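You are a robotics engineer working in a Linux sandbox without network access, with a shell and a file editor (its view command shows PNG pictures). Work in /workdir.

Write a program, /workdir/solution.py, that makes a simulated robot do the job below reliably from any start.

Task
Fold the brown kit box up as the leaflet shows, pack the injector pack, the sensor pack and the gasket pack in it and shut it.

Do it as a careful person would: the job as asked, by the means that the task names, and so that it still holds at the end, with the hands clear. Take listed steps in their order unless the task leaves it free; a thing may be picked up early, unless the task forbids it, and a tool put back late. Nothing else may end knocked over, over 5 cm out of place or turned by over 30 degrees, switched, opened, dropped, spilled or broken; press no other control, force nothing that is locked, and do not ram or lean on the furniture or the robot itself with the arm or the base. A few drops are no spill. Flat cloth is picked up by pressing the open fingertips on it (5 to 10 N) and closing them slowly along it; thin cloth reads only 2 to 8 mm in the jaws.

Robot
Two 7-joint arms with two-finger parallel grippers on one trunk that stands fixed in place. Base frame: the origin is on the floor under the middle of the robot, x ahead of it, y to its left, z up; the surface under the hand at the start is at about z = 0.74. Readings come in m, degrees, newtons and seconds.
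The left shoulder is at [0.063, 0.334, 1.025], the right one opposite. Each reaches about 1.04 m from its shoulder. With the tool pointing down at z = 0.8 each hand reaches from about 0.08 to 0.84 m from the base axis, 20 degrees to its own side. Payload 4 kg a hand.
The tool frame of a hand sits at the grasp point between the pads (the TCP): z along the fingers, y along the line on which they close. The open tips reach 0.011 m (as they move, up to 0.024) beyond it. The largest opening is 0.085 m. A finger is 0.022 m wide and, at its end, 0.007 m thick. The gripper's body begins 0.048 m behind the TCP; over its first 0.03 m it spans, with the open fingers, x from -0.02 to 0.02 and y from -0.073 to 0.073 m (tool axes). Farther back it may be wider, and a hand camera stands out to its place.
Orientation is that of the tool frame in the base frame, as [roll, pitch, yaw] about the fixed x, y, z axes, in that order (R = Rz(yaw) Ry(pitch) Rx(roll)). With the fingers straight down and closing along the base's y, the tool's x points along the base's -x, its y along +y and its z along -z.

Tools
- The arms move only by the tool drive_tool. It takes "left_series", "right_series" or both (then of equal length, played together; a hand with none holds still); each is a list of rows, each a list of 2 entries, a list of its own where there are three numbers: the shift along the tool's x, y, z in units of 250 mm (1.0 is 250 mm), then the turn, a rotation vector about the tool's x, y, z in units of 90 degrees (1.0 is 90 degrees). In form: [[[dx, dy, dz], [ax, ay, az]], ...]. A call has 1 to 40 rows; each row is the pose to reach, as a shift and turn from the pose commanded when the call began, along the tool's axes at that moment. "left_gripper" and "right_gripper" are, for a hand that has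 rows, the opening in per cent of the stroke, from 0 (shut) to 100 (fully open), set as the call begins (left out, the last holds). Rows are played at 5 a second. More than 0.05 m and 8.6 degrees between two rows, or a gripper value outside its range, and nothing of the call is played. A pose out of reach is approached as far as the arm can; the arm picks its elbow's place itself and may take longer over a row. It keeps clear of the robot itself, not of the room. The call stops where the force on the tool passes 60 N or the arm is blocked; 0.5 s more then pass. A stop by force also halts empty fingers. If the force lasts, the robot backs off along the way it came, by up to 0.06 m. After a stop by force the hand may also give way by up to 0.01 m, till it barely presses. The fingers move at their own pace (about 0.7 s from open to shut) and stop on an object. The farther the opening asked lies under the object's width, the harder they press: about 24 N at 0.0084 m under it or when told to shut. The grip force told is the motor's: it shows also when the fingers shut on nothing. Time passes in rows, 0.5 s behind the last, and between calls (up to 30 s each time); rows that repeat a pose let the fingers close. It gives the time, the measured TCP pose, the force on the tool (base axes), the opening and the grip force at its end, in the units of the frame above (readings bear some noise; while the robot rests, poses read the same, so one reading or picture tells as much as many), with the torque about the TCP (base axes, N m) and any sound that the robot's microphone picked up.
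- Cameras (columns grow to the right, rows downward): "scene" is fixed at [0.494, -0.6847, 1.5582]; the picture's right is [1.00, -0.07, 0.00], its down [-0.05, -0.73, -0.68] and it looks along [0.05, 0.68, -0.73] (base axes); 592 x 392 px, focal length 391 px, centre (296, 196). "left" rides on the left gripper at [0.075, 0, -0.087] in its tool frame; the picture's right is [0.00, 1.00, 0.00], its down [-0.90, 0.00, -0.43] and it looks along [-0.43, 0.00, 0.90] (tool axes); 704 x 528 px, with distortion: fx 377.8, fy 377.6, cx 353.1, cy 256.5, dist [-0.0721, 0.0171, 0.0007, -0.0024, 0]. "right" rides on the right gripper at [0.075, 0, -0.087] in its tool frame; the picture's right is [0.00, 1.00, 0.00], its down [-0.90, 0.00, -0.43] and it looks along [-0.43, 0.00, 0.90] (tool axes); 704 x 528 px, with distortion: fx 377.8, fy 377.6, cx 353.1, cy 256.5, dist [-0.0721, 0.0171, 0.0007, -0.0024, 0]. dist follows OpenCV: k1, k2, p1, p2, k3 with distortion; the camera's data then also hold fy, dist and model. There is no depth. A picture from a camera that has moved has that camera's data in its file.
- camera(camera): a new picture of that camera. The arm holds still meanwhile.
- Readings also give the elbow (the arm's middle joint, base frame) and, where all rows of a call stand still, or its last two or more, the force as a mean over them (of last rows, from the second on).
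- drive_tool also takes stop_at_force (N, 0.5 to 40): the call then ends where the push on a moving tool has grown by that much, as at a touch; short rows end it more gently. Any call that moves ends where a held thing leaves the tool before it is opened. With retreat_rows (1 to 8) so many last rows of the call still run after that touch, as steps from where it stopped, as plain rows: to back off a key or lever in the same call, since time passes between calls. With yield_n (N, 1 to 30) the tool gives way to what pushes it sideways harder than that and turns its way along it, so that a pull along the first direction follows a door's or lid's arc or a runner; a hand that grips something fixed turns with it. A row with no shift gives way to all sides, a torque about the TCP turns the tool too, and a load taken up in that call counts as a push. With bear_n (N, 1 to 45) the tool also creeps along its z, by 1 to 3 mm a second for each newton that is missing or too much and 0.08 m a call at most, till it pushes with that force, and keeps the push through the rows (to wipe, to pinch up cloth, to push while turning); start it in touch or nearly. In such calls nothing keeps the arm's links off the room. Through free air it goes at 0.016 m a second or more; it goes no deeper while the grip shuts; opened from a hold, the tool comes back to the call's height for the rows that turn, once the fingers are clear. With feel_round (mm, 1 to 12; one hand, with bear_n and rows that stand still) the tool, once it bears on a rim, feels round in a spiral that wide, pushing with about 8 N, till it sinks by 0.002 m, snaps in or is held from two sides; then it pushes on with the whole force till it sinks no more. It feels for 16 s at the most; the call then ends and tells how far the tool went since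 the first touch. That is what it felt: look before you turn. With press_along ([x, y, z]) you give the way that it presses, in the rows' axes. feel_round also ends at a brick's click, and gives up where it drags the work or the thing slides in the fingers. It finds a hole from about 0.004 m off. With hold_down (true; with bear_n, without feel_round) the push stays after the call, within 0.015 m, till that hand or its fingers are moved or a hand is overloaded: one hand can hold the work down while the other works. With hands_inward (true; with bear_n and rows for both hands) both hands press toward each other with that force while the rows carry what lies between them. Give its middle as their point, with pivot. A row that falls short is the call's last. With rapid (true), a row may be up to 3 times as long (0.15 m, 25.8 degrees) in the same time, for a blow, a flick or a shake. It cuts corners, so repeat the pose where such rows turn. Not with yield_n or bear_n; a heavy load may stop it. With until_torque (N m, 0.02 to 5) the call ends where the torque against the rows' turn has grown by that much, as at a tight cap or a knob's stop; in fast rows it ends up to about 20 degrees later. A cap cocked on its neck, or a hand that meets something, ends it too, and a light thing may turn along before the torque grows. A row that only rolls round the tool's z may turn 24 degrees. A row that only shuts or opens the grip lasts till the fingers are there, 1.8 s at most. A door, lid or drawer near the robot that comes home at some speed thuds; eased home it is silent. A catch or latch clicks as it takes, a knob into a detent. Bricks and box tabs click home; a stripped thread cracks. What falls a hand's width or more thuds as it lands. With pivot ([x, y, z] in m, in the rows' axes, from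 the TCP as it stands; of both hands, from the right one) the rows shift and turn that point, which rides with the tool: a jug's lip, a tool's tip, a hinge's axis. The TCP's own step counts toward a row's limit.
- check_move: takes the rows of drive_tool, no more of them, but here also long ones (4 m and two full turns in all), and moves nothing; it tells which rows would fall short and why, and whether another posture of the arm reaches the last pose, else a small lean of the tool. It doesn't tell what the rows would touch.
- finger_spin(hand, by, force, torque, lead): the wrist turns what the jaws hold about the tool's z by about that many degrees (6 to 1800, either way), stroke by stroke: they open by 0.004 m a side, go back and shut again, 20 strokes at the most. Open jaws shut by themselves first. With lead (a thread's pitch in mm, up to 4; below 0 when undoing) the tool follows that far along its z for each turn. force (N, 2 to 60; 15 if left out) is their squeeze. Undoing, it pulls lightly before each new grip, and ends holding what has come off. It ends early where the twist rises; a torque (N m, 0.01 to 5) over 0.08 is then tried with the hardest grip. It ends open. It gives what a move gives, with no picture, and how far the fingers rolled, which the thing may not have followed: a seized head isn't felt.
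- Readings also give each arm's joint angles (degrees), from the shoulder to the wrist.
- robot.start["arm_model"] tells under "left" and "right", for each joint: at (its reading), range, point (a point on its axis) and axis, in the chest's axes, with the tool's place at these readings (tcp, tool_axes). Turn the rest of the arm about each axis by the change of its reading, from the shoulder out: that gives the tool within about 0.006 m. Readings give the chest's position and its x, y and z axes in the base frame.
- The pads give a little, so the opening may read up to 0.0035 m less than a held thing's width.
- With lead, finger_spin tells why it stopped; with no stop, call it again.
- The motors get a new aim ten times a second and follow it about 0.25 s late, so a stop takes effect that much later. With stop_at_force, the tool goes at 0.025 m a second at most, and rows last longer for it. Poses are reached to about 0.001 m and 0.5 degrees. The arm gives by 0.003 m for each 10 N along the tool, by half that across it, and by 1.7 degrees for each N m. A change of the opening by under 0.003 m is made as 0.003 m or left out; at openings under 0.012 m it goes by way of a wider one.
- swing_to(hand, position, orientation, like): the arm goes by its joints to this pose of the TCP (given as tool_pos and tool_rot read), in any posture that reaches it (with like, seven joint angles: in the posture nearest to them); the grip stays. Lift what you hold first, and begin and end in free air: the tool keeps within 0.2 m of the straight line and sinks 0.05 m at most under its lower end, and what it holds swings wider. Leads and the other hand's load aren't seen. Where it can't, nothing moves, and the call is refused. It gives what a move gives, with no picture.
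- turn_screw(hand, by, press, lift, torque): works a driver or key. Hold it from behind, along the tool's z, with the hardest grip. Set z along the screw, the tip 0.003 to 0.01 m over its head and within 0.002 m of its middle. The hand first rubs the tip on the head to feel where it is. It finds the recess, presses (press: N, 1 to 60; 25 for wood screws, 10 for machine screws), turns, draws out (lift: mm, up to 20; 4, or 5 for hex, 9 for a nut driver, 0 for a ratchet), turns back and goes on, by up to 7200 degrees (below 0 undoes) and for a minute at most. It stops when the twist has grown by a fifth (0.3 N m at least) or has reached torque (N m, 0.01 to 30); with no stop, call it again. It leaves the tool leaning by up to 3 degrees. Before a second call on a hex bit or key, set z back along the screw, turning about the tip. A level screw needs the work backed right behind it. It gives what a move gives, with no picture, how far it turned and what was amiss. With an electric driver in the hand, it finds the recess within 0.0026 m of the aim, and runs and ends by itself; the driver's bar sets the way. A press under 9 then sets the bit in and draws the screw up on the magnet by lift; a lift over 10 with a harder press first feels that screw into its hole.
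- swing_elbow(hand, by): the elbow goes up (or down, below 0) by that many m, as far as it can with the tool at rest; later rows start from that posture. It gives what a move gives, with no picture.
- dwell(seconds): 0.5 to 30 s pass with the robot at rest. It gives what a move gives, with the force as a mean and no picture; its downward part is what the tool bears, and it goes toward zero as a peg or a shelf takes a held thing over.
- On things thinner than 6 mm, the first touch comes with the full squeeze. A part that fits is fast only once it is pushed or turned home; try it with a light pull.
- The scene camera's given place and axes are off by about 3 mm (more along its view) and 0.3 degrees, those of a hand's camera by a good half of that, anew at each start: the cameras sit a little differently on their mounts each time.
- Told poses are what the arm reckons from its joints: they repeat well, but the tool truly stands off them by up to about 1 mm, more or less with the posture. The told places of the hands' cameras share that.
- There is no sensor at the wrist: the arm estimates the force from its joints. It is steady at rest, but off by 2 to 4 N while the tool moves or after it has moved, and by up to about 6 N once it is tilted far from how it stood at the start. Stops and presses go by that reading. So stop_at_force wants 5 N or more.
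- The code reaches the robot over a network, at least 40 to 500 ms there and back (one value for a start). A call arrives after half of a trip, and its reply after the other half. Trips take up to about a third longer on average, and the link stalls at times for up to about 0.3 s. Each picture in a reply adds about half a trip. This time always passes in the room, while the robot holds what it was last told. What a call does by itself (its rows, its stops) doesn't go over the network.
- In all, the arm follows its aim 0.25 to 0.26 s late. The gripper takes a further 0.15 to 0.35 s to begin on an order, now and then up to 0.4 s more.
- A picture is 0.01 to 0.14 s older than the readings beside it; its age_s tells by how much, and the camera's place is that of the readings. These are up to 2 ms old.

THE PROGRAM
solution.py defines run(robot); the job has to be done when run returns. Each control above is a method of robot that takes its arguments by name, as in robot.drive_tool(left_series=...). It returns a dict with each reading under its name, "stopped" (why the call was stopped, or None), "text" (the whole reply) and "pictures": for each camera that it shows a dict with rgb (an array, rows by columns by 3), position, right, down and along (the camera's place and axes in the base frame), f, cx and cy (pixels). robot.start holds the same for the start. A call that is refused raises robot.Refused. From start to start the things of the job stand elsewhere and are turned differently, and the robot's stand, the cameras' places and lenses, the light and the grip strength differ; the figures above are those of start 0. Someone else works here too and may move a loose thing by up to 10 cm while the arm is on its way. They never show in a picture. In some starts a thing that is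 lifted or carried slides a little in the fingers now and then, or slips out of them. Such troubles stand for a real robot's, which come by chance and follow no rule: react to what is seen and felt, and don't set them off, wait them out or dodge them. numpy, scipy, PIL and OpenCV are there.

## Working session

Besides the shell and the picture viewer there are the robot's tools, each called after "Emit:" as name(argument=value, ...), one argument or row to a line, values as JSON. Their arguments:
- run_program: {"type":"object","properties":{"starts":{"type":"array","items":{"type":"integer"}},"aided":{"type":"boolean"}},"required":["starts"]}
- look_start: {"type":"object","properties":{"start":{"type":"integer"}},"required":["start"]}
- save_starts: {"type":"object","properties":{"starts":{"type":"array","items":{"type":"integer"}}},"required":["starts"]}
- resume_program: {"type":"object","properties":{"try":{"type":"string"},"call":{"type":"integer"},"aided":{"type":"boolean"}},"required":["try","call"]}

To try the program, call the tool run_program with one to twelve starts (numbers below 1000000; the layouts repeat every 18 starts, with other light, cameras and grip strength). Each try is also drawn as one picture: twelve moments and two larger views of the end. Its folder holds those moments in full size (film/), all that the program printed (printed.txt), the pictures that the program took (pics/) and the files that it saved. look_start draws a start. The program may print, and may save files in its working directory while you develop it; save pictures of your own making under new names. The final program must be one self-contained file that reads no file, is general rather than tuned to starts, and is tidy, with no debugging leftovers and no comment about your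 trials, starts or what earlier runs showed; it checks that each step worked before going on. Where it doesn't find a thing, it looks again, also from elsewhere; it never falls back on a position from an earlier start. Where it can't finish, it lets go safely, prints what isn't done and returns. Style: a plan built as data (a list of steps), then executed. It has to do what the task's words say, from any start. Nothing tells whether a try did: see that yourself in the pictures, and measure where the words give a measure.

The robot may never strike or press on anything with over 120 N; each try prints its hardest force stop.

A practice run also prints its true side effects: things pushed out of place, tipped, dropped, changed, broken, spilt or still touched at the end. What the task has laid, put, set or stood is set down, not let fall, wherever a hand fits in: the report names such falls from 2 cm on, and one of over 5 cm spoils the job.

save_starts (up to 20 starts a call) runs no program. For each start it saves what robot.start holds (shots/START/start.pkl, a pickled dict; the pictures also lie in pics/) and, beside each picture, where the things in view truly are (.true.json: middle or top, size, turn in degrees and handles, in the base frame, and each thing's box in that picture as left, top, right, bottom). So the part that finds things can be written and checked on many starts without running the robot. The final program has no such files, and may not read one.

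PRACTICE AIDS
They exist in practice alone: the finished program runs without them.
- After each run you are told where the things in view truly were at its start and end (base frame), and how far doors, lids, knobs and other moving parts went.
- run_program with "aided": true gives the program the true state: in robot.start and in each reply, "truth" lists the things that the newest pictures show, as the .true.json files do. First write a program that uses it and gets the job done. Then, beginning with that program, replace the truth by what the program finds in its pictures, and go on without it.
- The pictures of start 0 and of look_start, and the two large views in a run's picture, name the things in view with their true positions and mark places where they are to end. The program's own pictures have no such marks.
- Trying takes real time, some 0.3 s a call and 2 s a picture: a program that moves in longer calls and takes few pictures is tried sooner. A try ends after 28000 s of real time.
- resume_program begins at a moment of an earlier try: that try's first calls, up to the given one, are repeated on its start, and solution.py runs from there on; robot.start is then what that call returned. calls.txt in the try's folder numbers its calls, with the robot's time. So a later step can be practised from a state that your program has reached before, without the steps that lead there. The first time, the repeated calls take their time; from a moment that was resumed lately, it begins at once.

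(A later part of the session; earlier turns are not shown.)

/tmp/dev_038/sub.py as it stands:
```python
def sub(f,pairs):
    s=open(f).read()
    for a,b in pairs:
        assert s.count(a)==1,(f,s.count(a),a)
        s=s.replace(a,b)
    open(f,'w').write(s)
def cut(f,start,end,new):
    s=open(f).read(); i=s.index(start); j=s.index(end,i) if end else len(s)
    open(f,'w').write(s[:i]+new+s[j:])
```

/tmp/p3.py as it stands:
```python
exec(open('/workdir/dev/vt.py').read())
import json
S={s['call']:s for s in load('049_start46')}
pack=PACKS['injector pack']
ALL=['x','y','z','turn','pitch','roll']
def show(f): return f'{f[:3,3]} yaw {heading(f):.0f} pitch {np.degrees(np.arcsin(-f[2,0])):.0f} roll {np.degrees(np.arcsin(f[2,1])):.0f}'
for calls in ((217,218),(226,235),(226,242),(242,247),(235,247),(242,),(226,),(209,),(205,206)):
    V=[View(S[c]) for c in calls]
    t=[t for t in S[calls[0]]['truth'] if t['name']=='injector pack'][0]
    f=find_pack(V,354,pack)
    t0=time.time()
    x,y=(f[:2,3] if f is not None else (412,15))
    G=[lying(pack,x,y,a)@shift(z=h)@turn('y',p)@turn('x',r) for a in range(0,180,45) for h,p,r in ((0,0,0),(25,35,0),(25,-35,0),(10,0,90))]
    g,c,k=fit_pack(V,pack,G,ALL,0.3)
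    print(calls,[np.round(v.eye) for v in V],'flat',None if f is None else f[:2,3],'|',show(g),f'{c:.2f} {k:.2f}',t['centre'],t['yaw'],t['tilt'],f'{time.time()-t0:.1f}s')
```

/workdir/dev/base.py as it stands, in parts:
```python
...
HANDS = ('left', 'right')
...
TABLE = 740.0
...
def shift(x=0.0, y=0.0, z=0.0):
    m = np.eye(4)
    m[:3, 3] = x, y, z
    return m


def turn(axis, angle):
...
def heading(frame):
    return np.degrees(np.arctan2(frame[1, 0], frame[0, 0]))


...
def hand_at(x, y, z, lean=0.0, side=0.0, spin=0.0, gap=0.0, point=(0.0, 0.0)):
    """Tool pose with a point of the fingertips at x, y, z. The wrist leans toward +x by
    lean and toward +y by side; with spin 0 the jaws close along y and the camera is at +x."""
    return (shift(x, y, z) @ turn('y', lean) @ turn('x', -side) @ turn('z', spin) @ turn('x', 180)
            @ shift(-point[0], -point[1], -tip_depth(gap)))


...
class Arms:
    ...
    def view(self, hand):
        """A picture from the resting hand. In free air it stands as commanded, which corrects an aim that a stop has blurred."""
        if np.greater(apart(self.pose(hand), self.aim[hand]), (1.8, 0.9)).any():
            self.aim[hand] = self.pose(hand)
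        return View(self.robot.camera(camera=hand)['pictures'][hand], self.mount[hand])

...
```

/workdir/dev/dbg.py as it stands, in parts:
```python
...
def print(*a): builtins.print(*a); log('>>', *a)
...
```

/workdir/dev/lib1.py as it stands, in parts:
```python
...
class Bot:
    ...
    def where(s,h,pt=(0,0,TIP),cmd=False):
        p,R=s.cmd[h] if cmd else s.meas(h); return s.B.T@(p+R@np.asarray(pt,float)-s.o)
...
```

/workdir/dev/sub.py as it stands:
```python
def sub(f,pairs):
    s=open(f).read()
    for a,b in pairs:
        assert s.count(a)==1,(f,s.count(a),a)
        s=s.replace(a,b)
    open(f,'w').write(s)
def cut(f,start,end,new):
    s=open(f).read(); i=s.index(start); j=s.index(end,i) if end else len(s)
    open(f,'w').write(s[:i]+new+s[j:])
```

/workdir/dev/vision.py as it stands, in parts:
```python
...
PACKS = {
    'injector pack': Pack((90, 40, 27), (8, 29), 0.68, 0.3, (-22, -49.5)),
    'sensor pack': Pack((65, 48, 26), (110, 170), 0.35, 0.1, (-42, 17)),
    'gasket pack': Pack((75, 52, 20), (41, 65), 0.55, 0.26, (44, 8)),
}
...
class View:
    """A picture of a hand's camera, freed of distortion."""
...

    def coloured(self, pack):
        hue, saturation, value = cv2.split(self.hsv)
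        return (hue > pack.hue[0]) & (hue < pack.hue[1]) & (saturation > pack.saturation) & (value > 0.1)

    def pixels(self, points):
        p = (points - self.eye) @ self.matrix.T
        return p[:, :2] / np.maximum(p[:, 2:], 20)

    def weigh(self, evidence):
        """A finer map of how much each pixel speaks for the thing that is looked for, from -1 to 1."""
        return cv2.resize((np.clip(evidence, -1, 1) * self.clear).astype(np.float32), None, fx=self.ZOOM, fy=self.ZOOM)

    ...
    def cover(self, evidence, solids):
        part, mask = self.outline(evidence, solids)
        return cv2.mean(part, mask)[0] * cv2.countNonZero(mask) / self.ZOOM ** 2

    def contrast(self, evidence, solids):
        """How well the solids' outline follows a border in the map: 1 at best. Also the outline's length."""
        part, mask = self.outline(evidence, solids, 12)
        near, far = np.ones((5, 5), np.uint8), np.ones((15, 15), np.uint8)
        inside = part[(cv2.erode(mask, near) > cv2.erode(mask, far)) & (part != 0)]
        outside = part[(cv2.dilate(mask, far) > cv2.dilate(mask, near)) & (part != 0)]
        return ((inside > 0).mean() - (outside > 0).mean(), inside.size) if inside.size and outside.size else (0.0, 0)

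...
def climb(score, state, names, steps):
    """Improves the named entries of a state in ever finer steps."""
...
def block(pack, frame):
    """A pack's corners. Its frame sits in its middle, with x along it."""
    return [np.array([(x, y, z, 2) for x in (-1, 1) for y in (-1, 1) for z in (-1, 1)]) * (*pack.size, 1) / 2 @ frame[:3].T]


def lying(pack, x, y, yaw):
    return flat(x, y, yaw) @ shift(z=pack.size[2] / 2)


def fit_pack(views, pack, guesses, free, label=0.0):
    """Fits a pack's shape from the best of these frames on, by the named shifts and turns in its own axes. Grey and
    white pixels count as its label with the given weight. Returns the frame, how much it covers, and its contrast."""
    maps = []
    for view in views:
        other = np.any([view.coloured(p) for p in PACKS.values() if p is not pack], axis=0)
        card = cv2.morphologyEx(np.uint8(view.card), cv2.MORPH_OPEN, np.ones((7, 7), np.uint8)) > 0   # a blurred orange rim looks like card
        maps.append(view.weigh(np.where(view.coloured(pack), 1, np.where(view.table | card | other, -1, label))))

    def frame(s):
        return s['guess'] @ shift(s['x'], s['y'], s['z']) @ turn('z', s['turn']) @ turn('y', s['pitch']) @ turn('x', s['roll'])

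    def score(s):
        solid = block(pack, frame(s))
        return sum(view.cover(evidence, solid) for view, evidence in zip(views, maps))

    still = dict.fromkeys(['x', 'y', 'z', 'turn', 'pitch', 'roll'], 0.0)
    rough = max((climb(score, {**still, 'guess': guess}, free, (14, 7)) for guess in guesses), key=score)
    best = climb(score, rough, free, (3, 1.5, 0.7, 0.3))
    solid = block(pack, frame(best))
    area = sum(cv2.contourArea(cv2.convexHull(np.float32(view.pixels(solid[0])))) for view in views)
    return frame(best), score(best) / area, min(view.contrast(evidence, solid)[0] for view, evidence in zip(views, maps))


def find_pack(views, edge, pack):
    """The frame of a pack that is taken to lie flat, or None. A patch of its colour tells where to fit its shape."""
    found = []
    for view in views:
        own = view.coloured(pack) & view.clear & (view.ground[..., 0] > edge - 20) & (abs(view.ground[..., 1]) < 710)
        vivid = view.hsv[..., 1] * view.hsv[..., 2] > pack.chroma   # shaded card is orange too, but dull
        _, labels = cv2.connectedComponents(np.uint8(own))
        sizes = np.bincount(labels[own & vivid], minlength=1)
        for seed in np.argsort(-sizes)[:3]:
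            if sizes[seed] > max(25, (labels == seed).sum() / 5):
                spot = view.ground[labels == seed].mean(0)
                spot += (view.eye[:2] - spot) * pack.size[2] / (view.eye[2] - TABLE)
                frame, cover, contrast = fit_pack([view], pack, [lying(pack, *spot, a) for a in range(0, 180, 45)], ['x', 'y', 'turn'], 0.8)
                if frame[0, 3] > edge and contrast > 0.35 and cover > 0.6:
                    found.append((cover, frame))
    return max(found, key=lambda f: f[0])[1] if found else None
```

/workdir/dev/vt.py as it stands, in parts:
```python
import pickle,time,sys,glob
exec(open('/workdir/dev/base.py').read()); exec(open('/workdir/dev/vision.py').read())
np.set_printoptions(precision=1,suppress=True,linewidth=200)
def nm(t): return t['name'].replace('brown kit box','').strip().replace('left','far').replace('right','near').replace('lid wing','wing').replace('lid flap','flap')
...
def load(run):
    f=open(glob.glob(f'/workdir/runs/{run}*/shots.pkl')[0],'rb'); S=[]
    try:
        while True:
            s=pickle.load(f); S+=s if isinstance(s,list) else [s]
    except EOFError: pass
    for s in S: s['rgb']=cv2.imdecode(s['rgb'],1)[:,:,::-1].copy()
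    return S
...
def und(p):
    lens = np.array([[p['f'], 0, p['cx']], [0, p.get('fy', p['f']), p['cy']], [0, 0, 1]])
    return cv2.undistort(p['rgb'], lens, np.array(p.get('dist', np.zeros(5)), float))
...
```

```bash
cd /workdir; cat > /tmp/p4.py <<'E'
exec(open('/workdir/dev/vt.py').read())
S={s['call']:s for s in load('049_start46')}
print([(c,s['hand'][0],np.round(np.array(s['position'])*1000).astype(int).tolist()) for c,s in S.items() if 200<c<262])
ims=[und(S[c])[:,:,::-1] for c in (217,218,226,242)]
cv2.imwrite('/tmp/a.png',np.vstack([np.hstack(ims[:2]),np.hstack(ims[2:])]))
E
python3 /tmp/p4.py
```

```text
[(205, 'l', [578, 184, 1131]), (206, 'r', [580, -66, 1131]), (209, 'l', [767, 413, 959]), (217, 'l', [580, 186, 1131]), (218, 'r', [578, -65, 1131]), (220, 'l', [522, 281, 1302]), (221, 'r', [520, -279, 1302]), (223, 'l', [443, 201, 1297]), (224, 'r', [442, -199, 1296]), (226, 'l', [473, -27, 960]), (228, 'l', [521, 281, 1303]), (229, 'r', [520, -279, 1302]), (231, 'l', [444, 201, 1297]), (232, 'r', [442, -200, 1296]), (234, 'l', [470, -28, 959]), (236, 'l', [521, 281, 1302]), (237, 'r', [523, -279, 1302]), (239, 'l', [444, 201, 1297]), (240, 'r', [443, -200, 1296]), (242, 'l', [471, -26, 960]), (247, 'l', [490, 14, 959]), (249, 'l', [520, 279, 1304]), (250, 'r', [521, -280, 1302]), (252, 'l', [443, 199, 1296]), (253, 'r', [444, -200, 1296]), (255, 'l', [484, 21, 958]), (257, 'l', [522, 280, 1304]), (258, 'r', [521, -280, 1302]), (260, 'l', [444, 200, 1296]), (261, 'r', [444, -200, 1296])]
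```

View /tmp/a.png

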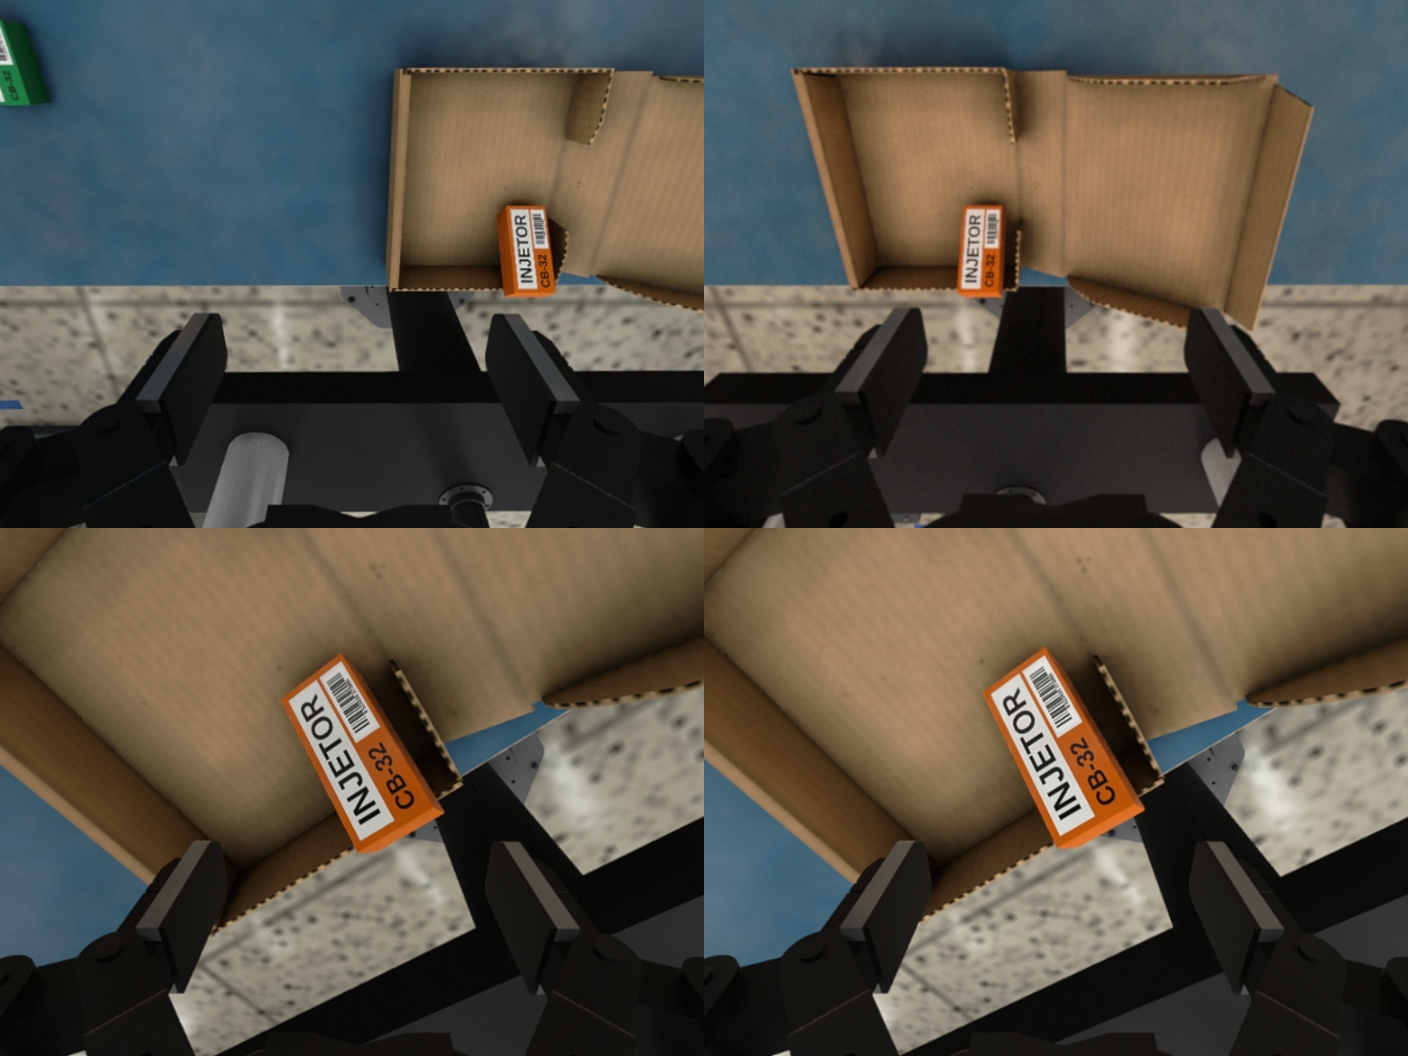

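```bash
cd /workdir; cat > /tmp/p5.py <<'E'
exec(open('/workdir/dev/vt.py').read())
import os
pack=PACKS['injector pack']
rows=[]
for d in sorted(glob.glob('/workdir/runs/04[79]*')):
    run=os.path.basename(d); S=load(run)
    for hand in HANDS:
        A=[];B=[]
        for s in S:
            if s['hand']!=hand: continue
            T={nm(t):t for t in s.get('truth') or []}
            if 'injector pack' not in T or not s['edge'] or s['state']['lid']>50 or 'front wall' not in s['locked']: continue
            t=T['injector pack']; c=np.array(t['centre'])*1000
            if t['tilt']>3: continue
            v=View(s); m=np.zeros(v.clear.shape,np.uint8)
            cv2.fillConvexPoly(m,cv2.convexHull(np.int32(v.pixels(block(pack,shift(*c)@turn('z',t['yaw']))[0]))),1)
            own=v.coloured(pack)&v.clear
            A.append(v.hsv[own&(cv2.erode(m,np.ones((7,7)))>0)]); B.append(v.hsv[own&(cv2.dilate(m,np.ones((19,19)))==0)])
        if not A: continue
        A=np.vstack(A);B=np.vstack(B)
        f=lambda X:' '.join(str(np.round(np.percentile(X[:,i],[3,50,97])*k).astype(int)) for i,k in enumerate((1,100,100))) if len(X)>20 else '-'
        print(run[4:],hand[0],len(A),f(A),'|',len(B),f(B))
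E
python3 /tmp/p5.py
```

```text
start40 l 6990 [17 23 27] [70 89 97] [28 71 87] | 5442 [26 28 29] [68 71 78] [11 18 26]
start40 r 3154 [20 25 26] [73 90 94] [37 75 86] | 21070 [27 29 29] [68 71 78] [12 24 33]
start41 l 10741 [19 25 28] [71 88 94] [27 76 91] | 1198 [25 28 29] [68 70 77] [10 14 19]
start41 r 2726 [21 24 25] [70 89 94] [47 76 89] | 8367 [25 27 28] [68 70 78] [11 16 23]
start43 l 23859 [19 23 29] [71 84 91] [47 67 99] | 1663 [25 27 29] [68 70 75] [16 21 30]
start43 r 3166 [21 25 27] [70 88 94] [36 64 79] | 38249 [26 28 29] [68 70 78] [13 27 35]
start44 l 13352 [18 22 26] [70 89 97] [33 67 95] | 14142 [26 28 29] [68 70 79] [13 24 34]
start44 r 3545 [20 23 25] [72 90 94] [40 77 92] | 89656 [26 27 29] [68 71 78] [14 30 41]
start36 l 10710 [17 23 27] [71 87 95] [29 67 91] | 3683 [24 27 29] [68 70 79] [10 15 23]
start36 r 3129 [19 25 26] [72 88 93] [32 65 76] | 10453 [26 28 29] [68 70 76] [10 17 25]
start37 l 8940 [20 25 29] [69 78 88] [40 68 97] | 0 -
start37 r 1944 [23 28 29] [69 80 89] [47 70 95] | 0 -
start38 l 22961 [19 24 28] [70 82 91] [38 65 99] | 243 [25 27 29] [68 70 74] [10 13 18]
start38 r 3316 [22 25 27] [70 83 88] [52 84 98] | 1028 [23 26 29] [68 71 83] [10 13 19]
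start42 l 19305 [19 24 27] [71 85 94] [33 57 86] | 251 [27 29 29] [68 70 75] [10 13 18]
start42 r 2996 [20 24 25] [70 90 95] [36 75 83] | 44555 [27 28 29] [68 70 77] [12 25 35]
start45 l 6914 [20 24 28] [69 85 95] [22 55 74] | 0 -
start45 r 3277 [20 24 25] [72 88 93] [40 82 96] | 938 [24 28 29] [68 70 80] [10 14 26]
start46 l 3559 [16 26 27] [70 89 95] [32 76 81] | 92 [28 29 29] [68 72 77] [10 13 19]
start46 r 0 - | 28797 [26 28 29] [68 70 77] [14 27 38]
start47 l 16914 [17 21 25] [69 85 96] [30 77 98] | 26510 [24 26 28] [68 70 79] [13 24 35]
start47 r 3438 [19 23 25] [73 90 96] [30 58 79] | 64597 [25 28 29] [68 71 79] [12 25 35]
start49 l 6880 [19 25 29] [69 83 91] [31 69 91] | 30 [27 28 29] [68 69 71] [10 11 17]
start49 r 2582 [23 26 27] [69 85 92] [54 79 87] | 566 [25 28 29] [68 71 79] [10 12 16]
```

```bash
cd /workdir; cat > /tmp/e2.py <<'E'
exec(open('/workdir/dev/sub.py').read())
sub('/workdir/dev/vision.py',[('''    def coloured(self, pack):
        hue, saturation, value = cv2.split(self.hsv)
        return (hue > pack.hue[0]) & (hue < pack.hue[1]) & (saturation > pack.saturation) & (value > 0.1)
''','''    def coloured(self, pack):
        hue, saturation, value = cv2.split(self.hsv)
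        return (hue > pack.hue[0]) & (hue < pack.hue[1]) & (saturation > pack.saturation) & (value > 0.1)

    def vivid(self, pack):
        """Up to 1 where the colour is as strong as the pack's. Shaded card is orange too, but dull."""
        return np.clip((self.hsv[..., 1] * self.hsv[..., 2] / pack.chroma - 0.7) / 0.3, -0.6, 1)
'''),
('np.where(view.coloured(pack), 1, np.where(view.table','np.where(view.coloured(pack), view.vivid(pack), np.where(view.table'),
('''        vivid = view.hsv[..., 1] * view.hsv[..., 2] > pack.chroma   # shaded card is orange too, but dull
''',''),
('labels[own & vivid]','labels[own & (view.vivid(pack) == 1)]')])
E
python3 /tmp/e2.py; sed -i 's/((217,218),(226,235),(226,242),(242,247),(235,247),(242,),(226,),(209,),(205,206))/((217,218),(220,221),(226,247),(226,255),(242,247),(247,),(242,),(226,),(209,),(205,209))/' /tmp/p3.py; python3 /tmp/p3.py
```

```text
(217, 218) [array([ 580.,  186., 1131.]), array([ 578.,  -65., 1131.])] flat None | [415.3  12.1 788. ] yaw 179 pitch -43 roll 2 0.56 0.49 [0.417, 0.011, 0.782] 0.0 40 0.3s
(220, 221) [array([ 522.,  281., 1302.]), array([ 520., -279., 1302.])] flat None | [383.5  23.7 814.1] yaw 121 pitch -20 roll 15 0.03 0.00 [0.417, 0.011, 0.782] 0.0 40 0.4s
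(226, 247) [array([473., -27., 960.]), array([490.,  14., 959.])] flat [412.   14.7] | [423.7   6.2 864.5] yaw -61 pitch 82 roll -7 0.27 0.06 [0.417, 0.011, 0.782] 0.0 40 1.7s
(226, 255) [array([473., -27., 960.]), array([484.,  21., 958.])] flat [412.   14.7] | [420.8   4.7 854.7] yaw -5 pitch 73 roll 9 0.30 0.05 [0.417, 0.011, 0.782] 0.0 40 1.0s
(242, 247) [array([471., -26., 960.]), array([490.,  14., 959.])] flat [411.9  13.7] | [423.4   4.5 858.6] yaw -27 pitch 76 roll 4 0.28 0.05 [0.417, 0.011, 0.782] 0.0 40 1.1s
(247,) [array([490.,  14., 959.])] flat [412.1   6.7] | [441.3   6.4 880. ] yaw -12 pitch 84 roll 5 0.22 0.12 [0.418, 0.011, 0.782] 0.0 40 0.6s
(242,) [array([471., -26., 960.])] flat [411.9  13.7] | [415.6   0.1 920. ] yaw -46 pitch 4 roll 9 0.10 0.04 [0.417, 0.011, 0.782] 0.0 40 0.8s
(226,) [array([473., -27., 960.])] flat [412.   14.7] | [412.8   3.5 865. ] yaw 127 pitch -64 roll -15 0.27 0.19 [0.417, 0.011, 0.782] 0.0 40 0.5s
(209,) [array([767., 413., 959.])] flat [703.7 376.7] | [703.7 376.7 755. ] yaw 28 pitch -2 roll 0 0.52 0.99 [0.703, 0.377, 0.753] 29.0 0 0.2s
(205, 209) [array([ 578.,  184., 1131.]), array([767., 413., 959.])] flat [703.7 376.7] | [703.7 376.7 755. ] yaw 28 pitch -2 roll 0 0.27 0.00 [0.703, 0.377, 0.753] 29.0 0 0.3s
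```

```bash
cd /workdir; cat > /tmp/e3.py <<'E'
exec(open('/workdir/dev/sub.py').read())
cut('/workdir/dev/vision.py','def fit_pack(','    def frame(s):','''def pack_evidence(view, pack, near):
    """The pack's colour and its label against all else. From afar the rim round the label is blurred, and any grey may be label."""
    own, vivid = view.coloured(pack), view.vivid(pack)
    label = np.zeros(own.shape, np.uint8)
    for patch in cv2.findContours(np.uint8(own & (vivid > 0.5)), cv2.RETR_EXTERNAL, cv2.CHAIN_APPROX_SIMPLE)[0]:
        cv2.fillConvexPoly(label, cv2.convexHull(patch), 1)
    other = np.any([view.coloured(p) for p in PACKS.values() if p is not pack], axis=0)
    card = cv2.morphologyEx(np.uint8(view.card), cv2.MORPH_OPEN, np.ones((7, 7), np.uint8)) > 0   # a blurred orange rim looks like card
    return view.weigh(np.where(own, vivid, np.where(view.table | card | other | near & (label == 0), -1, 0.8)))


def fit_pack(views, pack, guesses, free, near=True):
    """Fits a pack's shape from the best of these frames on, by the named shifts and turns in its own axes.
    Returns the frame, how well it is filled, and its contrast."""
    maps = [pack_evidence(view, pack, near) for view in views]

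''')
sub('/workdir/dev/vision.py',[("['x', 'y', 'turn'], 0.8)","['x', 'y', 'turn'], False)")])
E
python3 /tmp/e3.py; sed -i 's/,ALL,0.3)/,ALL)/' /tmp/p3.py; cat >> /tmp/p3.py <<'E'
p=json.load(open('/workdir/runs/050_start46/pics/256_left.json')); p['rgb']=cv2.imread('/workdir/runs/050_start46/pics/256_left.png')[:,:,::-1].copy()
tool=shift(462.4,9.9,838.5); tool[:3,:3]=Rotation.from_euler('xyz',[179.9,.1,-.1],degrees=True).as_matrix()
held=hand_at(0,0,10-13.5,gap=40)
g,c,k=fit_pack([View(p)],pack,[tool@np.linalg.inv(held)@shift(x) for x in (0,-25,25)],['x','z','pitch']); print(show(g),c,k)
E
python3 /tmp/p3.py
```

```text
(217, 218) [array([ 580.,  186., 1131.]), array([ 578.,  -65., 1131.])] flat None | [420.8  11.8 781.5] yaw -2 pitch 43 roll -2 0.84 0.91 [0.417, 0.011, 0.782] 0.0 40 0.3s
(220, 221) [array([ 522.,  281., 1302.]), array([ 520., -279., 1302.])] flat None | [401.   20.2 774.9] yaw 109 pitch 34 roll 46 0.03 0.00 [0.417, 0.011, 0.782] 0.0 40 0.2s
(226, 247) [array([473., -27., 960.]), array([490.,  14., 959.])] flat [412.   14.7] | [418.   10.8 782.4] yaw -0 pitch 43 roll 3 0.84 0.96 [0.417, 0.011, 0.782] 0.0 40 0.6s
(226, 255) [array([473., -27., 960.]), array([484.,  21., 958.])] flat [412.   14.7] | [417.8  10.6 781.5] yaw 180 pitch -43 roll -1 0.84 0.97 [0.417, 0.011, 0.782] 0.0 40 0.6s
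(242, 247) [array([471., -26., 960.]), array([490.,  14., 959.])] flat [411.9  13.7] | [416.3  10.8 781.2] yaw 177 pitch -4 roll -1 0.78 0.64 [0.417, 0.011, 0.782] 0.0 40 0.5s
(247,) [array([490.,  14., 959.])] flat [412.1   6.7] | [415.5  11.  777.5] yaw -0 pitch 41 roll 8 0.84 0.84 [0.418, 0.011, 0.782] 0.0 40 0.3s
(242,) [array([471., -26., 960.])] flat [411.9  13.7] | [413.7  12.5 776.6] yaw -4 pitch 28 roll -8 0.82 0.85 [0.417, 0.011, 0.782] 0.0 40 0.3s
(226,) [array([473., -27., 960.])] flat [412.   14.7] | [416.8  10.8 781.7] yaw 180 pitch -41 roll -2 0.84 0.99 [0.417, 0.011, 0.782] 0.0 40 0.3s
(209,) [array([767., 413., 959.])] flat [703.7 376.7] | [702.4 376.4 748.5] yaw 28 pitch 7 roll 2 0.84 0.94 [0.703, 0.377, 0.753] 29.0 0 0.2s
(205, 209) [array([ 578.,  184., 1131.]), array([767., 413., 959.])] flat [703.7 376.7] | [702.4 376.4 748.5] yaw 28 pitch 7 roll 2 0.44 0.00 [0.703, 0.377, 0.753] 29.0 0 0.3s
[420.4  10.  841. ] yaw -0 pitch 65 roll -0 0.24676394160710377 0.604137513088579
```

```bash
cd /workdir; cat > /tmp/e4.py <<'E'
exec(open('/workdir/dev/sub.py').read())
sub('/workdir/dev/vision.py',[('''    rough = max((climb(score, {**still, 'guess': guess}, free, (14, 7)) for guess in guesses), key=score)
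    best = climb(score, rough, free, (3, 1.5, 0.7, 0.3))
''','''    rough = sorted((climb(score, {**still, 'guess': guess}, free, (14, 7)) for guess in guesses), key=score, reverse=True)
    best = max((climb(score, state, free, (3, 1.5, 0.7, 0.3)) for state in rough[:len(free) - 2]), key=score)
''')])
E
python3 /tmp/e4.py; sed -i 's/for x in (0,-25,25)/for x in (0,-20,20,-45,45)/' /tmp/p3.py;  cat >> /tmp/p3.py <<'E'
v=View(p); ev=pack_evidence(v,pack,True); im=cv2.cvtColor(np.uint8(127+127*ev),cv2.COLOR_GRAY2BGR)
for f,col in ((g,(0,0,255)),(shift(408,10,820.5),(0,255,0))):
    cv2.polylines(im,[cv2.convexHull(np.int32(2*v.pixels(block(pack,f)[0])))],True,col,1); print(v.cover(ev,block(pack,f)))
cv2.imwrite('/tmp/a.png',im[400:,400:1000])
E
python3 /tmp/p3.py
```

```text
(217, 218) [array([ 580.,  186., 1131.]), array([ 578.,  -65., 1131.])] flat None | [420.6  11.6 781.5] yaw -2 pitch 44 roll -3 0.84 0.92 [0.417, 0.011, 0.782] 0.0 40 0.5s
(220, 221) [array([ 522.,  281., 1302.]), array([ 520., -279., 1302.])] flat None | [401.   20.2 774.9] yaw 109 pitch 34 roll 46 0.03 0.00 [0.417, 0.011, 0.782] 0.0 40 0.2s
(226, 247) [array([473., -27., 960.]), array([490.,  14., 959.])] flat [412.   14.7] | [418.   10.8 782.4] yaw -0 pitch 43 roll 3 0.84 0.96 [0.417, 0.011, 0.782] 0.0 40 0.9s
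(226, 255) [array([473., -27., 960.]), array([484.,  21., 958.])] flat [412.   14.7] | [418.   10.7 781.8] yaw -0 pitch 42 roll 1 0.84 0.97 [0.417, 0.011, 0.782] 0.0 40 0.7s
(242, 247) [array([471., -26., 960.]), array([490.,  14., 959.])] flat [411.9  13.7] | [417.6  10.5 781.7] yaw 180 pitch -42 roll -1 0.85 0.98 [0.417, 0.011, 0.782] 0.0 40 0.6s
(247,) [array([490.,  14., 959.])] flat [412.1   6.7] | [415.5  11.  777.5] yaw -0 pitch 41 roll 8 0.84 0.84 [0.418, 0.011, 0.782] 0.0 40 0.4s
(242,) [array([471., -26., 960.])] flat [411.9  13.7] | [413.7  12.5 776.6] yaw -4 pitch 28 roll -8 0.82 0.85 [0.417, 0.011, 0.782] 0.0 40 0.4s
(226,) [array([473., -27., 960.])] flat [412.   14.7] | [416.8  10.8 781.7] yaw 180 pitch -41 roll -2 0.84 0.99 [0.417, 0.011, 0.782] 0.0 40 0.4s
(209,) [array([767., 413., 959.])] flat [703.7 376.7] | [701.5 374.1 743.4] yaw 29 pitch 10 roll -11 0.85 0.93 [0.703, 0.377, 0.753] 29.0 0 0.3s
(205, 209) [array([ 578.,  184., 1131.]), array([767., 413., 959.])] flat [703.7 376.7] | [701.5 374.1 743.4] yaw 29 pitch 10 roll -11 0.45 0.00 [0.703, 0.377, 0.753] 29.0 0 0.4s
[414.4  10.  834. ] yaw -0 pitch 60 roll -0 0.2910180835101107 0.5806208724726833
11585.733190462692
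11403.1164512299
```

View /tmp/a.png

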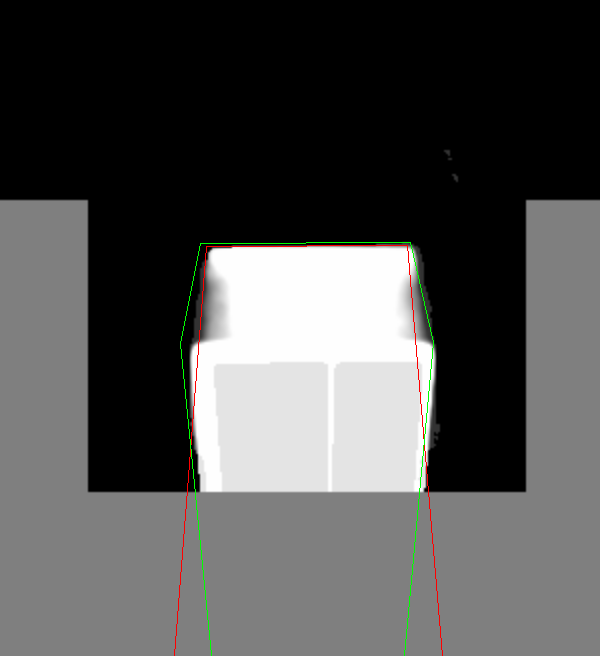

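```bash
cd /workdir; cat > /tmp/p6.py <<'E'
exec(open('/workdir/dev/vt.py').read())
S={s['call']:s for s in load('049_start46')}
pack=PACKS['injector pack']
for c in (217,218,220,221,223,224,226,242,247,209):
    v=View(S[c]); x,y=(412,15) if c!=209 else (703,377)
    G=[lying(pack,x,y,a) for a in range(0,180,45)]
    print(c,*[f'{f[:2,3]} {heading(f):.0f} {a:.2f} {b:.2f}' for f,a,b in (fit_pack([v],pack,G,['x','y','turn'],n) for n in (False,True))],sep=' | ')
E
python3 /tmp/p6.py
```

```text
217 | [404.3  -1.6] 13 0.89 0.38 | [404.9  -2. ] -168 0.88 0.51
218 | [405.9  17. ] -5 0.88 0.39 | [406.   17.9] -6 0.88 0.49
220 | [410.9  13.9] 163 0.02 0.92 | [411.3   0.2] 50 0.01 0.81
221 | [362.1 111.5] 98 0.32 0.57 | [404.2  24.9] 136 0.05 0.92
223 | [412.8   0. ] 15 0.84 0.68 | [413.5   1. ] 26 0.62 0.55
224 | [412.  22.] -30 0.80 0.45 | [409.8  15.7] -44 0.49 0.60
226 | [412.4  14.6] -3 0.83 0.45 | [412.6  14.4] 177 0.83 0.53
242 | [412.3  15. ] 174 0.84 0.35 | [412.  15.] 174 0.84 0.37
247 | [412.3  12.8] -4 0.83 0.48 | [412.3  12.8] -4 0.83 0.50
209 | [703.5 376.6] 28 0.86 0.87 | [702.3 375.9] 28 0.79 0.84
```

```bash
cd /workdir; cat > /tmp/e5.py <<'E'
exec(open('/workdir/dev/sub.py').read())
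cut('/workdir/dev/vision.py','def find_pack(',None,'''def find_pack(views, edge, pack):
    """The frame of a pack that is taken to lie flat, or None. A patch of its colour tells where to fit its shape."""
    found = []
    for view in views:
        ahead = view.clear & (view.ground[..., 0] > edge - 40) & (abs(view.ground[..., 1]) < 710)
        _, labels = cv2.connectedComponents(np.uint8(view.coloured(pack) & (view.vivid(pack) == 1) & ahead))
        sizes = np.bincount(labels[labels > 0], minlength=1)
        for seed in [seed for seed in np.argsort(-sizes)[:3] if sizes[seed] > 25]:
            spot = view.ground[labels == seed].mean(0)
            spot += (view.eye[:2] - spot) * pack.size[2] / (view.eye[2] - TABLE)
            frame, fill, contrast = fit_pack([view], pack, [lying(pack, *spot, a) for a in range(0, 180, 45)], FLAT, False)
            if frame[0, 3] > edge and contrast > 0.2 and fill > 0.6:
                found.append((fill, frame))
    return max(found, key=lambda f: f[0])[1] if found else None
''')
sub('/workdir/dev/vision.py',[("""spot')
PACKS""","""spot')
FLAT, HELD, TUMBLED = ['x', 'y', 'turn'], ['x', 'y', 'z', 'pitch'], ['x', 'y', 'z', 'turn', 'pitch', 'roll']   # how a pack is free to lie
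PACKS"""),("dict.fromkeys(['x', 'y', 'z', 'turn', 'pitch', 'roll'], 0.0)","dict.fromkeys(TUMBLED, 0.0)")])
E
python3 /tmp/e5.py; cat > /tmp/p2.py <<'E'
exec(open('/workdir/dev/vt.py').read())
import os
from multiprocessing import Pool
cv2.setNumThreads(1)
def one(run):
    S=load(run); out=[]; T={}
    for s in S:
        V={nm(t):t for t in s.get('truth') or []}; T.update(V)
        if not s['edge'] or s['state']['lid']>50: continue
        v=View(s)
        for n,pack in PACKS.items():
            f=find_pack([v],s['edge'],pack)
            if n not in T:
                if f is not None: print('FALSE?',run,s['call'],n,f[:2,3])
                continue
            t=T[n]; c=np.array(t['centre'])*1000
            px=v.pixels(block(pack,lying(pack,*c[:2],t['yaw']))[0]).astype(int)
            full=not(px.min()<0 or px[:,0].max()>700 or px[:,1].max()>525 or not v.clear[px[:,1],px[:,0]].all())
            inbox=np.linalg.norm(c[:2]-np.array(T['']['centre'][:2])*1000)<100
            if f is None:
                if full: out.append((run,s['call'],n,inbox,t['tilt'],None,None,None))
                continue
            e=np.linalg.norm(f[:2,3]-c[:2])
            if e>25: print('FALSE',run,s['call'],n,f[:2,3],c,full)
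            close=v.eye[2]<1000
            _,a,b=fit_pack([v],pack,[f],FLAT,True)
            if full: out.append((run,s['call'],n,inbox,t['tilt'],a,b,e,close))
    return out
runs=[os.path.basename(d) for d in sorted(glob.glob('/workdir/runs/04[79]*'))]
with Pool(2) as p: R=sum(p.map(one,runs),[])
pickle.dump(R,open('/tmp/p2.pkl','wb'))
for n in PACKS:
  for name,sel in (('table',lambda r:not r[3]),('close',lambda r:r[4]<5 and r[-1] is not None and r[-1]),('box',lambda r:r[3] and r[4]<5),('tilt',lambda r:r[4]>5)):
    Q=[r for r in R if r[2]==n and sel(r)]; F=np.array([r[5:8] for r in Q if r[5] is not None])
    if len(Q): print(n,name,len(Q),'none',len(Q)-len(F),*[np.round(np.percentile(F[:,i],[0,5,25,50,95,100]),2).tolist() for i in range(3)] if len(F) else '')
print([r[:3] for r in R if r[5] is None])
E
time python3 /tmp/p2.py
```

```text
FALSE 049_start46 279 injector pack [394.   17.9] [418.  11. 782.] True
injector pack table 86 none 0 [-0.85, -0.68, -0.2, 0.56, 0.82, 0.87] [0.01, 0.05, 0.27, 0.65, 0.96, 0.99] [0.4, 0.75, 1.48, 1.87, 4.41, 5.8]
injector pack close 18 none 0 [0.02, 0.25, 0.59, 0.8, 0.86, 0.87] [0.53, 0.61, 0.78, 0.84, 0.98, 0.99] [0.68, 0.73, 1.16, 1.43, 2.59, 2.85]
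injector pack box 66 none 0 [0.41, 0.67, 0.8, 0.85, 0.89, 0.9] [0.61, 0.77, 0.92, 0.95, 1.0, 1.0] [0.6, 1.12, 1.92, 2.51, 5.45, 5.85]
injector pack tilt 78 none 1 [0.46, 0.47, 0.5, 0.64, 0.88, 0.89] [0.4, 0.44, 0.53, 0.56, 0.61, 0.61] [4.33, 5.01, 8.92, 12.65, 22.02, 25.01]
sensor pack table 248 none 0 [0.43, 0.86, 0.87, 0.88, 0.9, 0.91] [0.69, 0.97, 1.0, 1.0, 1.0, 1.0] [0.32, 1.2, 1.84, 2.39, 5.75, 7.32]
sensor pack close 20 none 0 [0.68, 0.85, 0.87, 0.88, 0.9, 0.9] [0.79, 0.79, 0.96, 0.98, 1.0, 1.0] [0.49, 0.57, 1.03, 1.8, 3.26, 3.33]
sensor pack box 44 none 0 [0.17, 0.24, 0.36, 0.55, 0.7, 0.72] [0.22, 0.34, 0.41, 0.48, 0.78, 0.84] [1.43, 1.81, 2.6, 3.22, 4.94, 7.78]
gasket pack table 70 none 4 [-0.92, -0.41, -0.21, -0.15, 0.86, 0.88] [0.03, 0.12, 0.5, 0.61, 0.98, 0.99] [0.44, 0.83, 1.52, 2.54, 4.2, 4.93]
gasket pack close 18 none 0 [0.75, 0.78, 0.81, 0.84, 0.88, 0.88] [0.7, 0.75, 0.84, 0.9, 0.98, 0.99] [0.44, 0.75, 0.98, 1.38, 2.79, 3.24]
gasket pack box 22 none 0 [0.6, 0.72, 0.78, 0.83, 0.87, 0.88] [0.57, 0.72, 0.84, 0.9, 0.96, 0.97] [0.43, 0.59, 1.13, 2.1, 4.21, 5.11]
[('047_start41', 211, 'gasket pack'), ('047_start44', 27, 'gasket pack'), ('047_start44', 43, 'gasket pack'), ('049_start37', 10, 'gasket pack'), ('049_start46', 370, 'injector pack')]
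real	0m59.508s
user	1m35.355s
sys	0m1.821s
```

```bash
cd /workdir; cat > /tmp/p7.py <<'E'
exec(open('/workdir/dev/vt.py').read())
R=pickle.load(open('/tmp/p2.pkl','rb'))
bad=[r for r in R if r[5] is not None and r[4]<5 and r[-1] and (r[5]<0.7 or r[6]<0.76)][:6]+[r for r in R if r[5] is not None and r[2][0]=='s' and r[3] and r[5]<0.4][:2]
tiles=[]
for r in bad:
    s=[s for s in load(r[0]) if s['call']==r[1]][0]; v=View(s); pack=PACKS[r[2]]
    t=[t for t in s['truth'] if t['name']==r[2]][0]
    c=v.pixels(np.array([t['centre']])*1000)[0].astype(int); h=110 if r[-1] else 55
    x0,y0=max(0,c[0]-h),max(0,c[1]-h)
    im=cv2.resize(und(s)[y0:y0+2*h,x0:x0+2*h,::-1],(300,300)); ev=pack_evidence(v,pack,True)[2*y0:2*y0+4*h,2*x0:2*x0+4*h]
    tiles.append(np.hstack([im,cv2.resize(cv2.cvtColor(np.uint8(127+127*ev),cv2.COLOR_GRAY2BGR),(300,300))])); print(r)
while len(tiles)%2: tiles.append(tiles[0]*0)
cv2.imwrite('/tmp/a.png',np.vstack([np.hstack(tiles[i:i+2]) for i in range(0,len(tiles),2)]))
E
python3 /tmp/p7.py | cut -c1-130
```

```text
('047_start40', 205, 'injector pack', np.False_, 0, 0.4146769501241981, np.float64(0.656203605514316), np.float64(1.30687787576178
('047_start43', 25, 'injector pack', np.False_, 0, 0.01961350616383383, np.float64(0.5326387412290028), np.float64(1.2726298827058
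('047_start43', 227, 'gasket pack', np.False_, 0, 0.7487776847171408, np.float64(0.6979991663192997), np.float64(2.202778408262014
('049_start37', 201, 'injector pack', np.False_, 0, 0.29623235991465624, np.float64(0.6724322015801837), np.float64(0.676909250627
('049_start42', 210, 'injector pack', np.False_, 0, 0.537337518971694, np.float64(0.7619148485490362), np.float64(2.84817730146750
('049_start47', 25, 'sensor pack', np.False_, 0, 0.6752496533985095, np.float64(0.790108849976337), np.float64(2.791115586401556),
('047_start40', 226, 'sensor pack', np.True_, 0, 0.23317642184749016, np.float64(0.21904024767801858), np.float64(2.25188865170477
('047_start40', 237, 'sensor pack', np.True_, 0, 0.2544442336428546, np.float64(0.39880444064901793), np.float64(2.883740589831394
```

View /tmp/a.png

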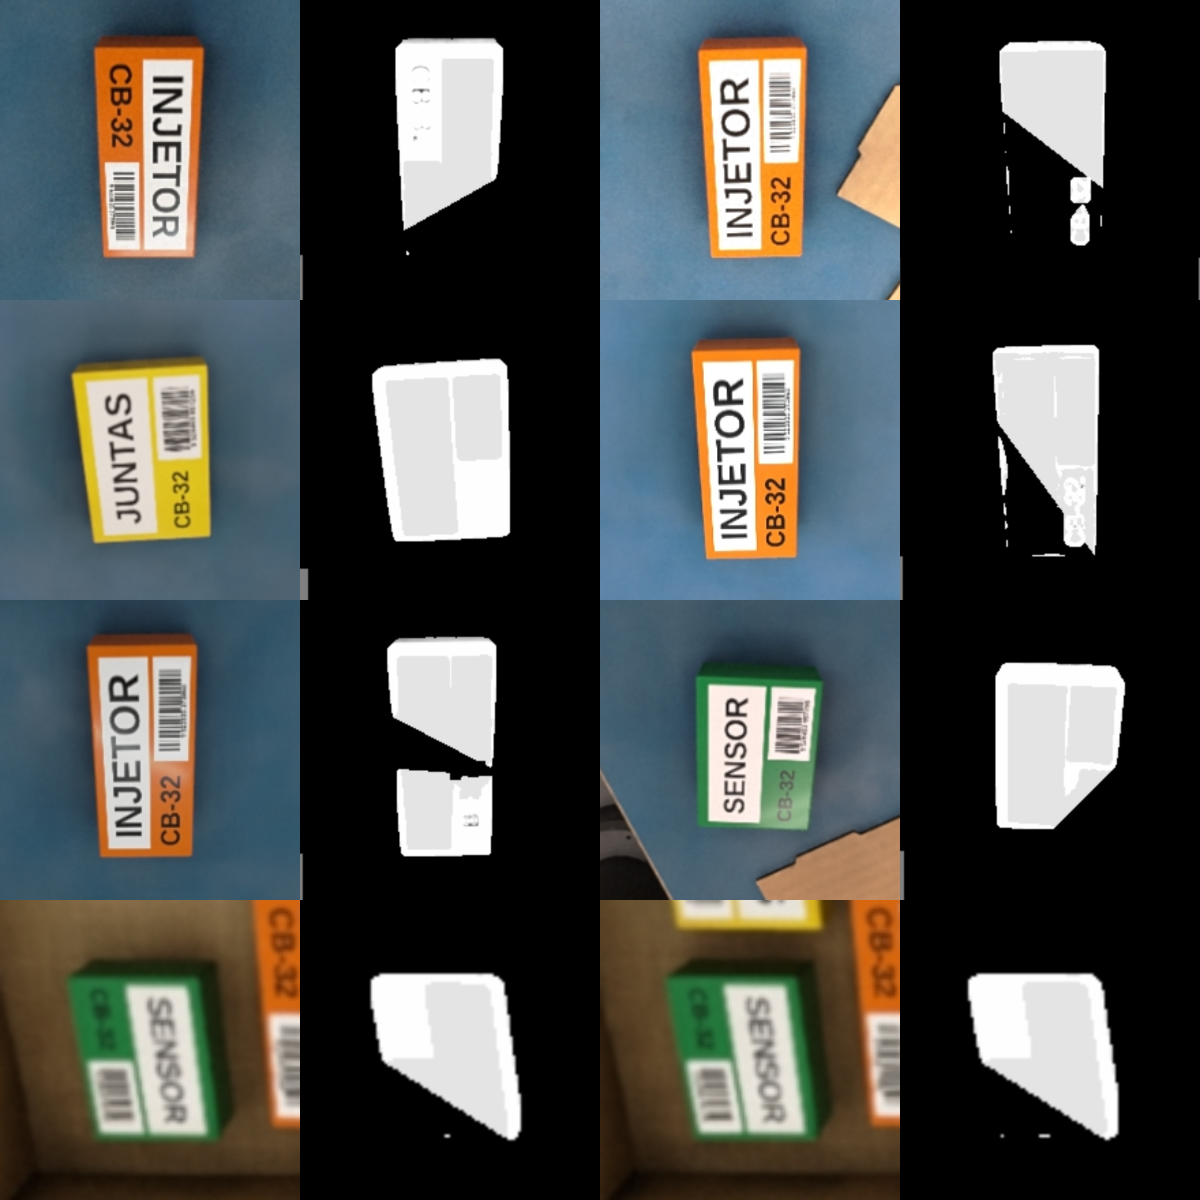

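```bash
cd /workdir; cat > /tmp/e6.py <<'E'
exec(open('/workdir/dev/sub.py').read())
cut('/workdir/dev/vision.py','def pack_evidence(','    def frame(s):','''def pack_evidence(view, edge, pack):
    """The pack's colour and its pale label against table, card and other packs."""
    other = np.any([view.coloured(p) for p in PACKS.values() if p is not pack], axis=0)
    card = cv2.morphologyEx(np.uint8(view.card), cv2.MORPH_OPEN, np.ones((7, 7), np.uint8)) > 0   # a blurred orange rim looks like card
    label = np.where((view.ground[..., 0] > edge) & (view.hsv[..., 2] > 0.25), 0.8, 0)
    return view.weigh(np.where(view.coloured(pack), view.vivid(pack), np.where(view.table | card | other, -1, label)))


def fit_pack(views, edge, pack, guesses, free):
    """Fits a pack's shape from the best of these frames on, by the named shifts and turns in its own axes.
    Returns the frame, how well it is filled, and its contrast."""
    maps = [pack_evidence(view, edge, pack) for view in views]

''')
sub('/workdir/dev/vision.py',[("fit_pack([view], pack, [lying(pack, *spot, a) for a in range(0, 180, 45)], FLAT, False)","fit_pack([view], edge, pack, [lying(pack, *spot, a) for a in range(0, 180, 45)], FLAT)"),("fill > 0.6:","fill > 0.5:")])
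E
python3 /tmp/e6.py; sed -i "s/fit_pack(\[v\],pack,\[f\],FLAT,True)/fit_pack([v],s['edge'],pack,[f],FLAT)/" /tmp/p2.py; python3 /tmp/p2.py; sed -i "s/fit_pack(V,pack/fit_pack(V,354,pack/; s/fit_pack(\[View(p)\],pack/fit_pack([View(p)],354,pack/; s/\['x','z','pitch'\]/HELD/; s/pack_evidence(v,pack,True)/pack_evidence(v,354,pack)/" /tmp/p3.py; python3 /tmp/p3.py | sed 's/array//g'
```

```text
injector pack table 86 none 0 [0.61, 0.72, 0.84, 0.87, 0.89, 0.91] [0.44, 0.67, 0.85, 0.91, 0.96, 0.98] [0.13, 0.82, 1.44, 1.87, 4.41, 6.3]
injector pack close 18 none 0 [0.76, 0.8, 0.82, 0.83, 0.86, 0.86] [0.44, 0.48, 0.68, 0.87, 0.96, 0.98] [0.67, 0.79, 1.06, 1.39, 2.87, 3.32]
injector pack box 66 none 0 [0.67, 0.68, 0.81, 0.85, 0.89, 0.9] [0.6, 0.73, 0.86, 0.91, 1.0, 1.0] [0.6, 1.12, 1.92, 2.47, 5.37, 5.85]
injector pack tilt 78 none 0 [0.73, 0.75, 0.77, 0.78, 0.87, 0.87] [0.36, 0.46, 0.52, 0.55, 0.72, 0.73] [4.78, 5.22, 7.03, 11.44, 16.67, 17.5]
sensor pack table 248 none 0 [0.85, 0.88, 0.89, 0.9, 0.91, 0.91] [0.65, 0.94, 0.99, 1.0, 1.0, 1.0] [0.32, 1.12, 1.85, 2.44, 5.86, 7.57]
sensor pack close 20 none 0 [0.85, 0.87, 0.88, 0.88, 0.89, 0.9] [0.65, 0.8, 0.93, 0.99, 1.0, 1.0] [0.49, 0.57, 0.95, 1.75, 3.27, 3.62]
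sensor pack box 44 none 0 [0.65, 0.71, 0.73, 0.77, 0.83, 0.84] [0.68, 0.78, 0.9, 0.97, 0.99, 1.0] [1.84, 2.57, 3.05, 3.83, 6.57, 7.8]
gasket pack table 70 none 4 [0.83, 0.84, 0.87, 0.88, 0.89, 0.9] [0.54, 0.61, 0.65, 0.76, 0.97, 1.0] [0.44, 0.79, 1.7, 2.46, 4.2, 4.93]
gasket pack close 18 none 0 [0.83, 0.83, 0.85, 0.87, 0.88, 0.88] [0.62, 0.64, 0.81, 0.85, 0.97, 0.97] [0.44, 0.62, 0.8, 1.17, 2.58, 2.71]
gasket pack box 22 none 0 [0.84, 0.85, 0.86, 0.88, 0.89, 0.89] [0.63, 0.67, 0.74, 0.78, 0.93, 0.93] [0.17, 0.43, 1.13, 1.83, 4.46, 5.5]
[('047_start41', 211, 'gasket pack'), ('047_start44', 27, 'gasket pack'), ('047_start44', 43, 'gasket pack'), ('049_start37', 10, 'gasket pack')]
(217, 218) [([ 580.,  186., 1131.]), ([ 578.,  -65., 1131.])] flat [409.2  16.6] | [419.9  11.8 782.4] yaw -0 pitch 45 roll -0 0.84 0.91 [0.417, 0.011, 0.782] 0.0 40 0.4s
(220, 221) [([ 522.,  281., 1302.]), ([ 520., -279., 1302.])] flat None | [384.   46.7 852.2] yaw 84 pitch -66 roll 13 0.13 0.00 [0.417, 0.011, 0.782] 0.0 40 0.3s
(226, 247) [([473., -27., 960.]), ([490.,  14., 959.])] flat [405.2  15. ] | [419.5   9.  786. ] yaw 1 pitch 47 roll -3 0.72 0.65 [0.417, 0.011, 0.782] 0.0 40 1.0s
(226, 255) [([473., -27., 960.]), ([484.,  21., 958.])] flat [405.2  15. ] | [419.8   9.8 787.1] yaw 2 pitch 47 roll 6 0.73 0.72 [0.417, 0.011, 0.782] 0.0 40 0.9s
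(242, 247) [([471., -26., 960.]), ([490.,  14., 959.])] flat [404.5  14.3] | [418.9   9.8 784. ] yaw -0 pitch 46 roll -1 0.76 0.86 [0.417, 0.011, 0.782] 0.0 40 0.7s
(247,) [([490.,  14., 959.])] flat [412.3   6.5] | [417.7   8.9 787.7] yaw -1 pitch 36 roll -6 0.73 0.94 [0.418, 0.011, 0.782] 0.0 40 0.4s
(242,) [([471., -26., 960.])] flat [404.5  14.3] | [415.1  14.  778.1] yaw -0 pitch 40 roll 20 0.80 0.79 [0.417, 0.011, 0.782] 0.0 40 0.4s
(226,) [([473., -27., 960.])] flat [405.2  15. ] | [417.8   7.8 793. ] yaw 0 pitch 42 roll 3 0.69 0.70 [0.417, 0.011, 0.782] 0.0 40 0.4s
(209,) [([767., 413., 959.])] flat [703.1 376.2] | [703.1 376.2 754.5] yaw 28 pitch -2 roll -0 0.82 0.98 [0.703, 0.377, 0.753] 29.0 0 0.3s
(205, 209) [([ 578.,  184., 1131.]), ([767., 413., 959.])] flat [703.1 376.2] | [703.1 376.2 754.5] yaw 28 pitch -2 roll -0 0.43 0.00 [0.703, 0.377, 0.753] 29.0 0 0.4s
[424.4   9.2 836.5] yaw -1 pitch 84 roll -0 0.16430135957860625 0.6448853701640753
7193.227609303643
7102.722632146905
```

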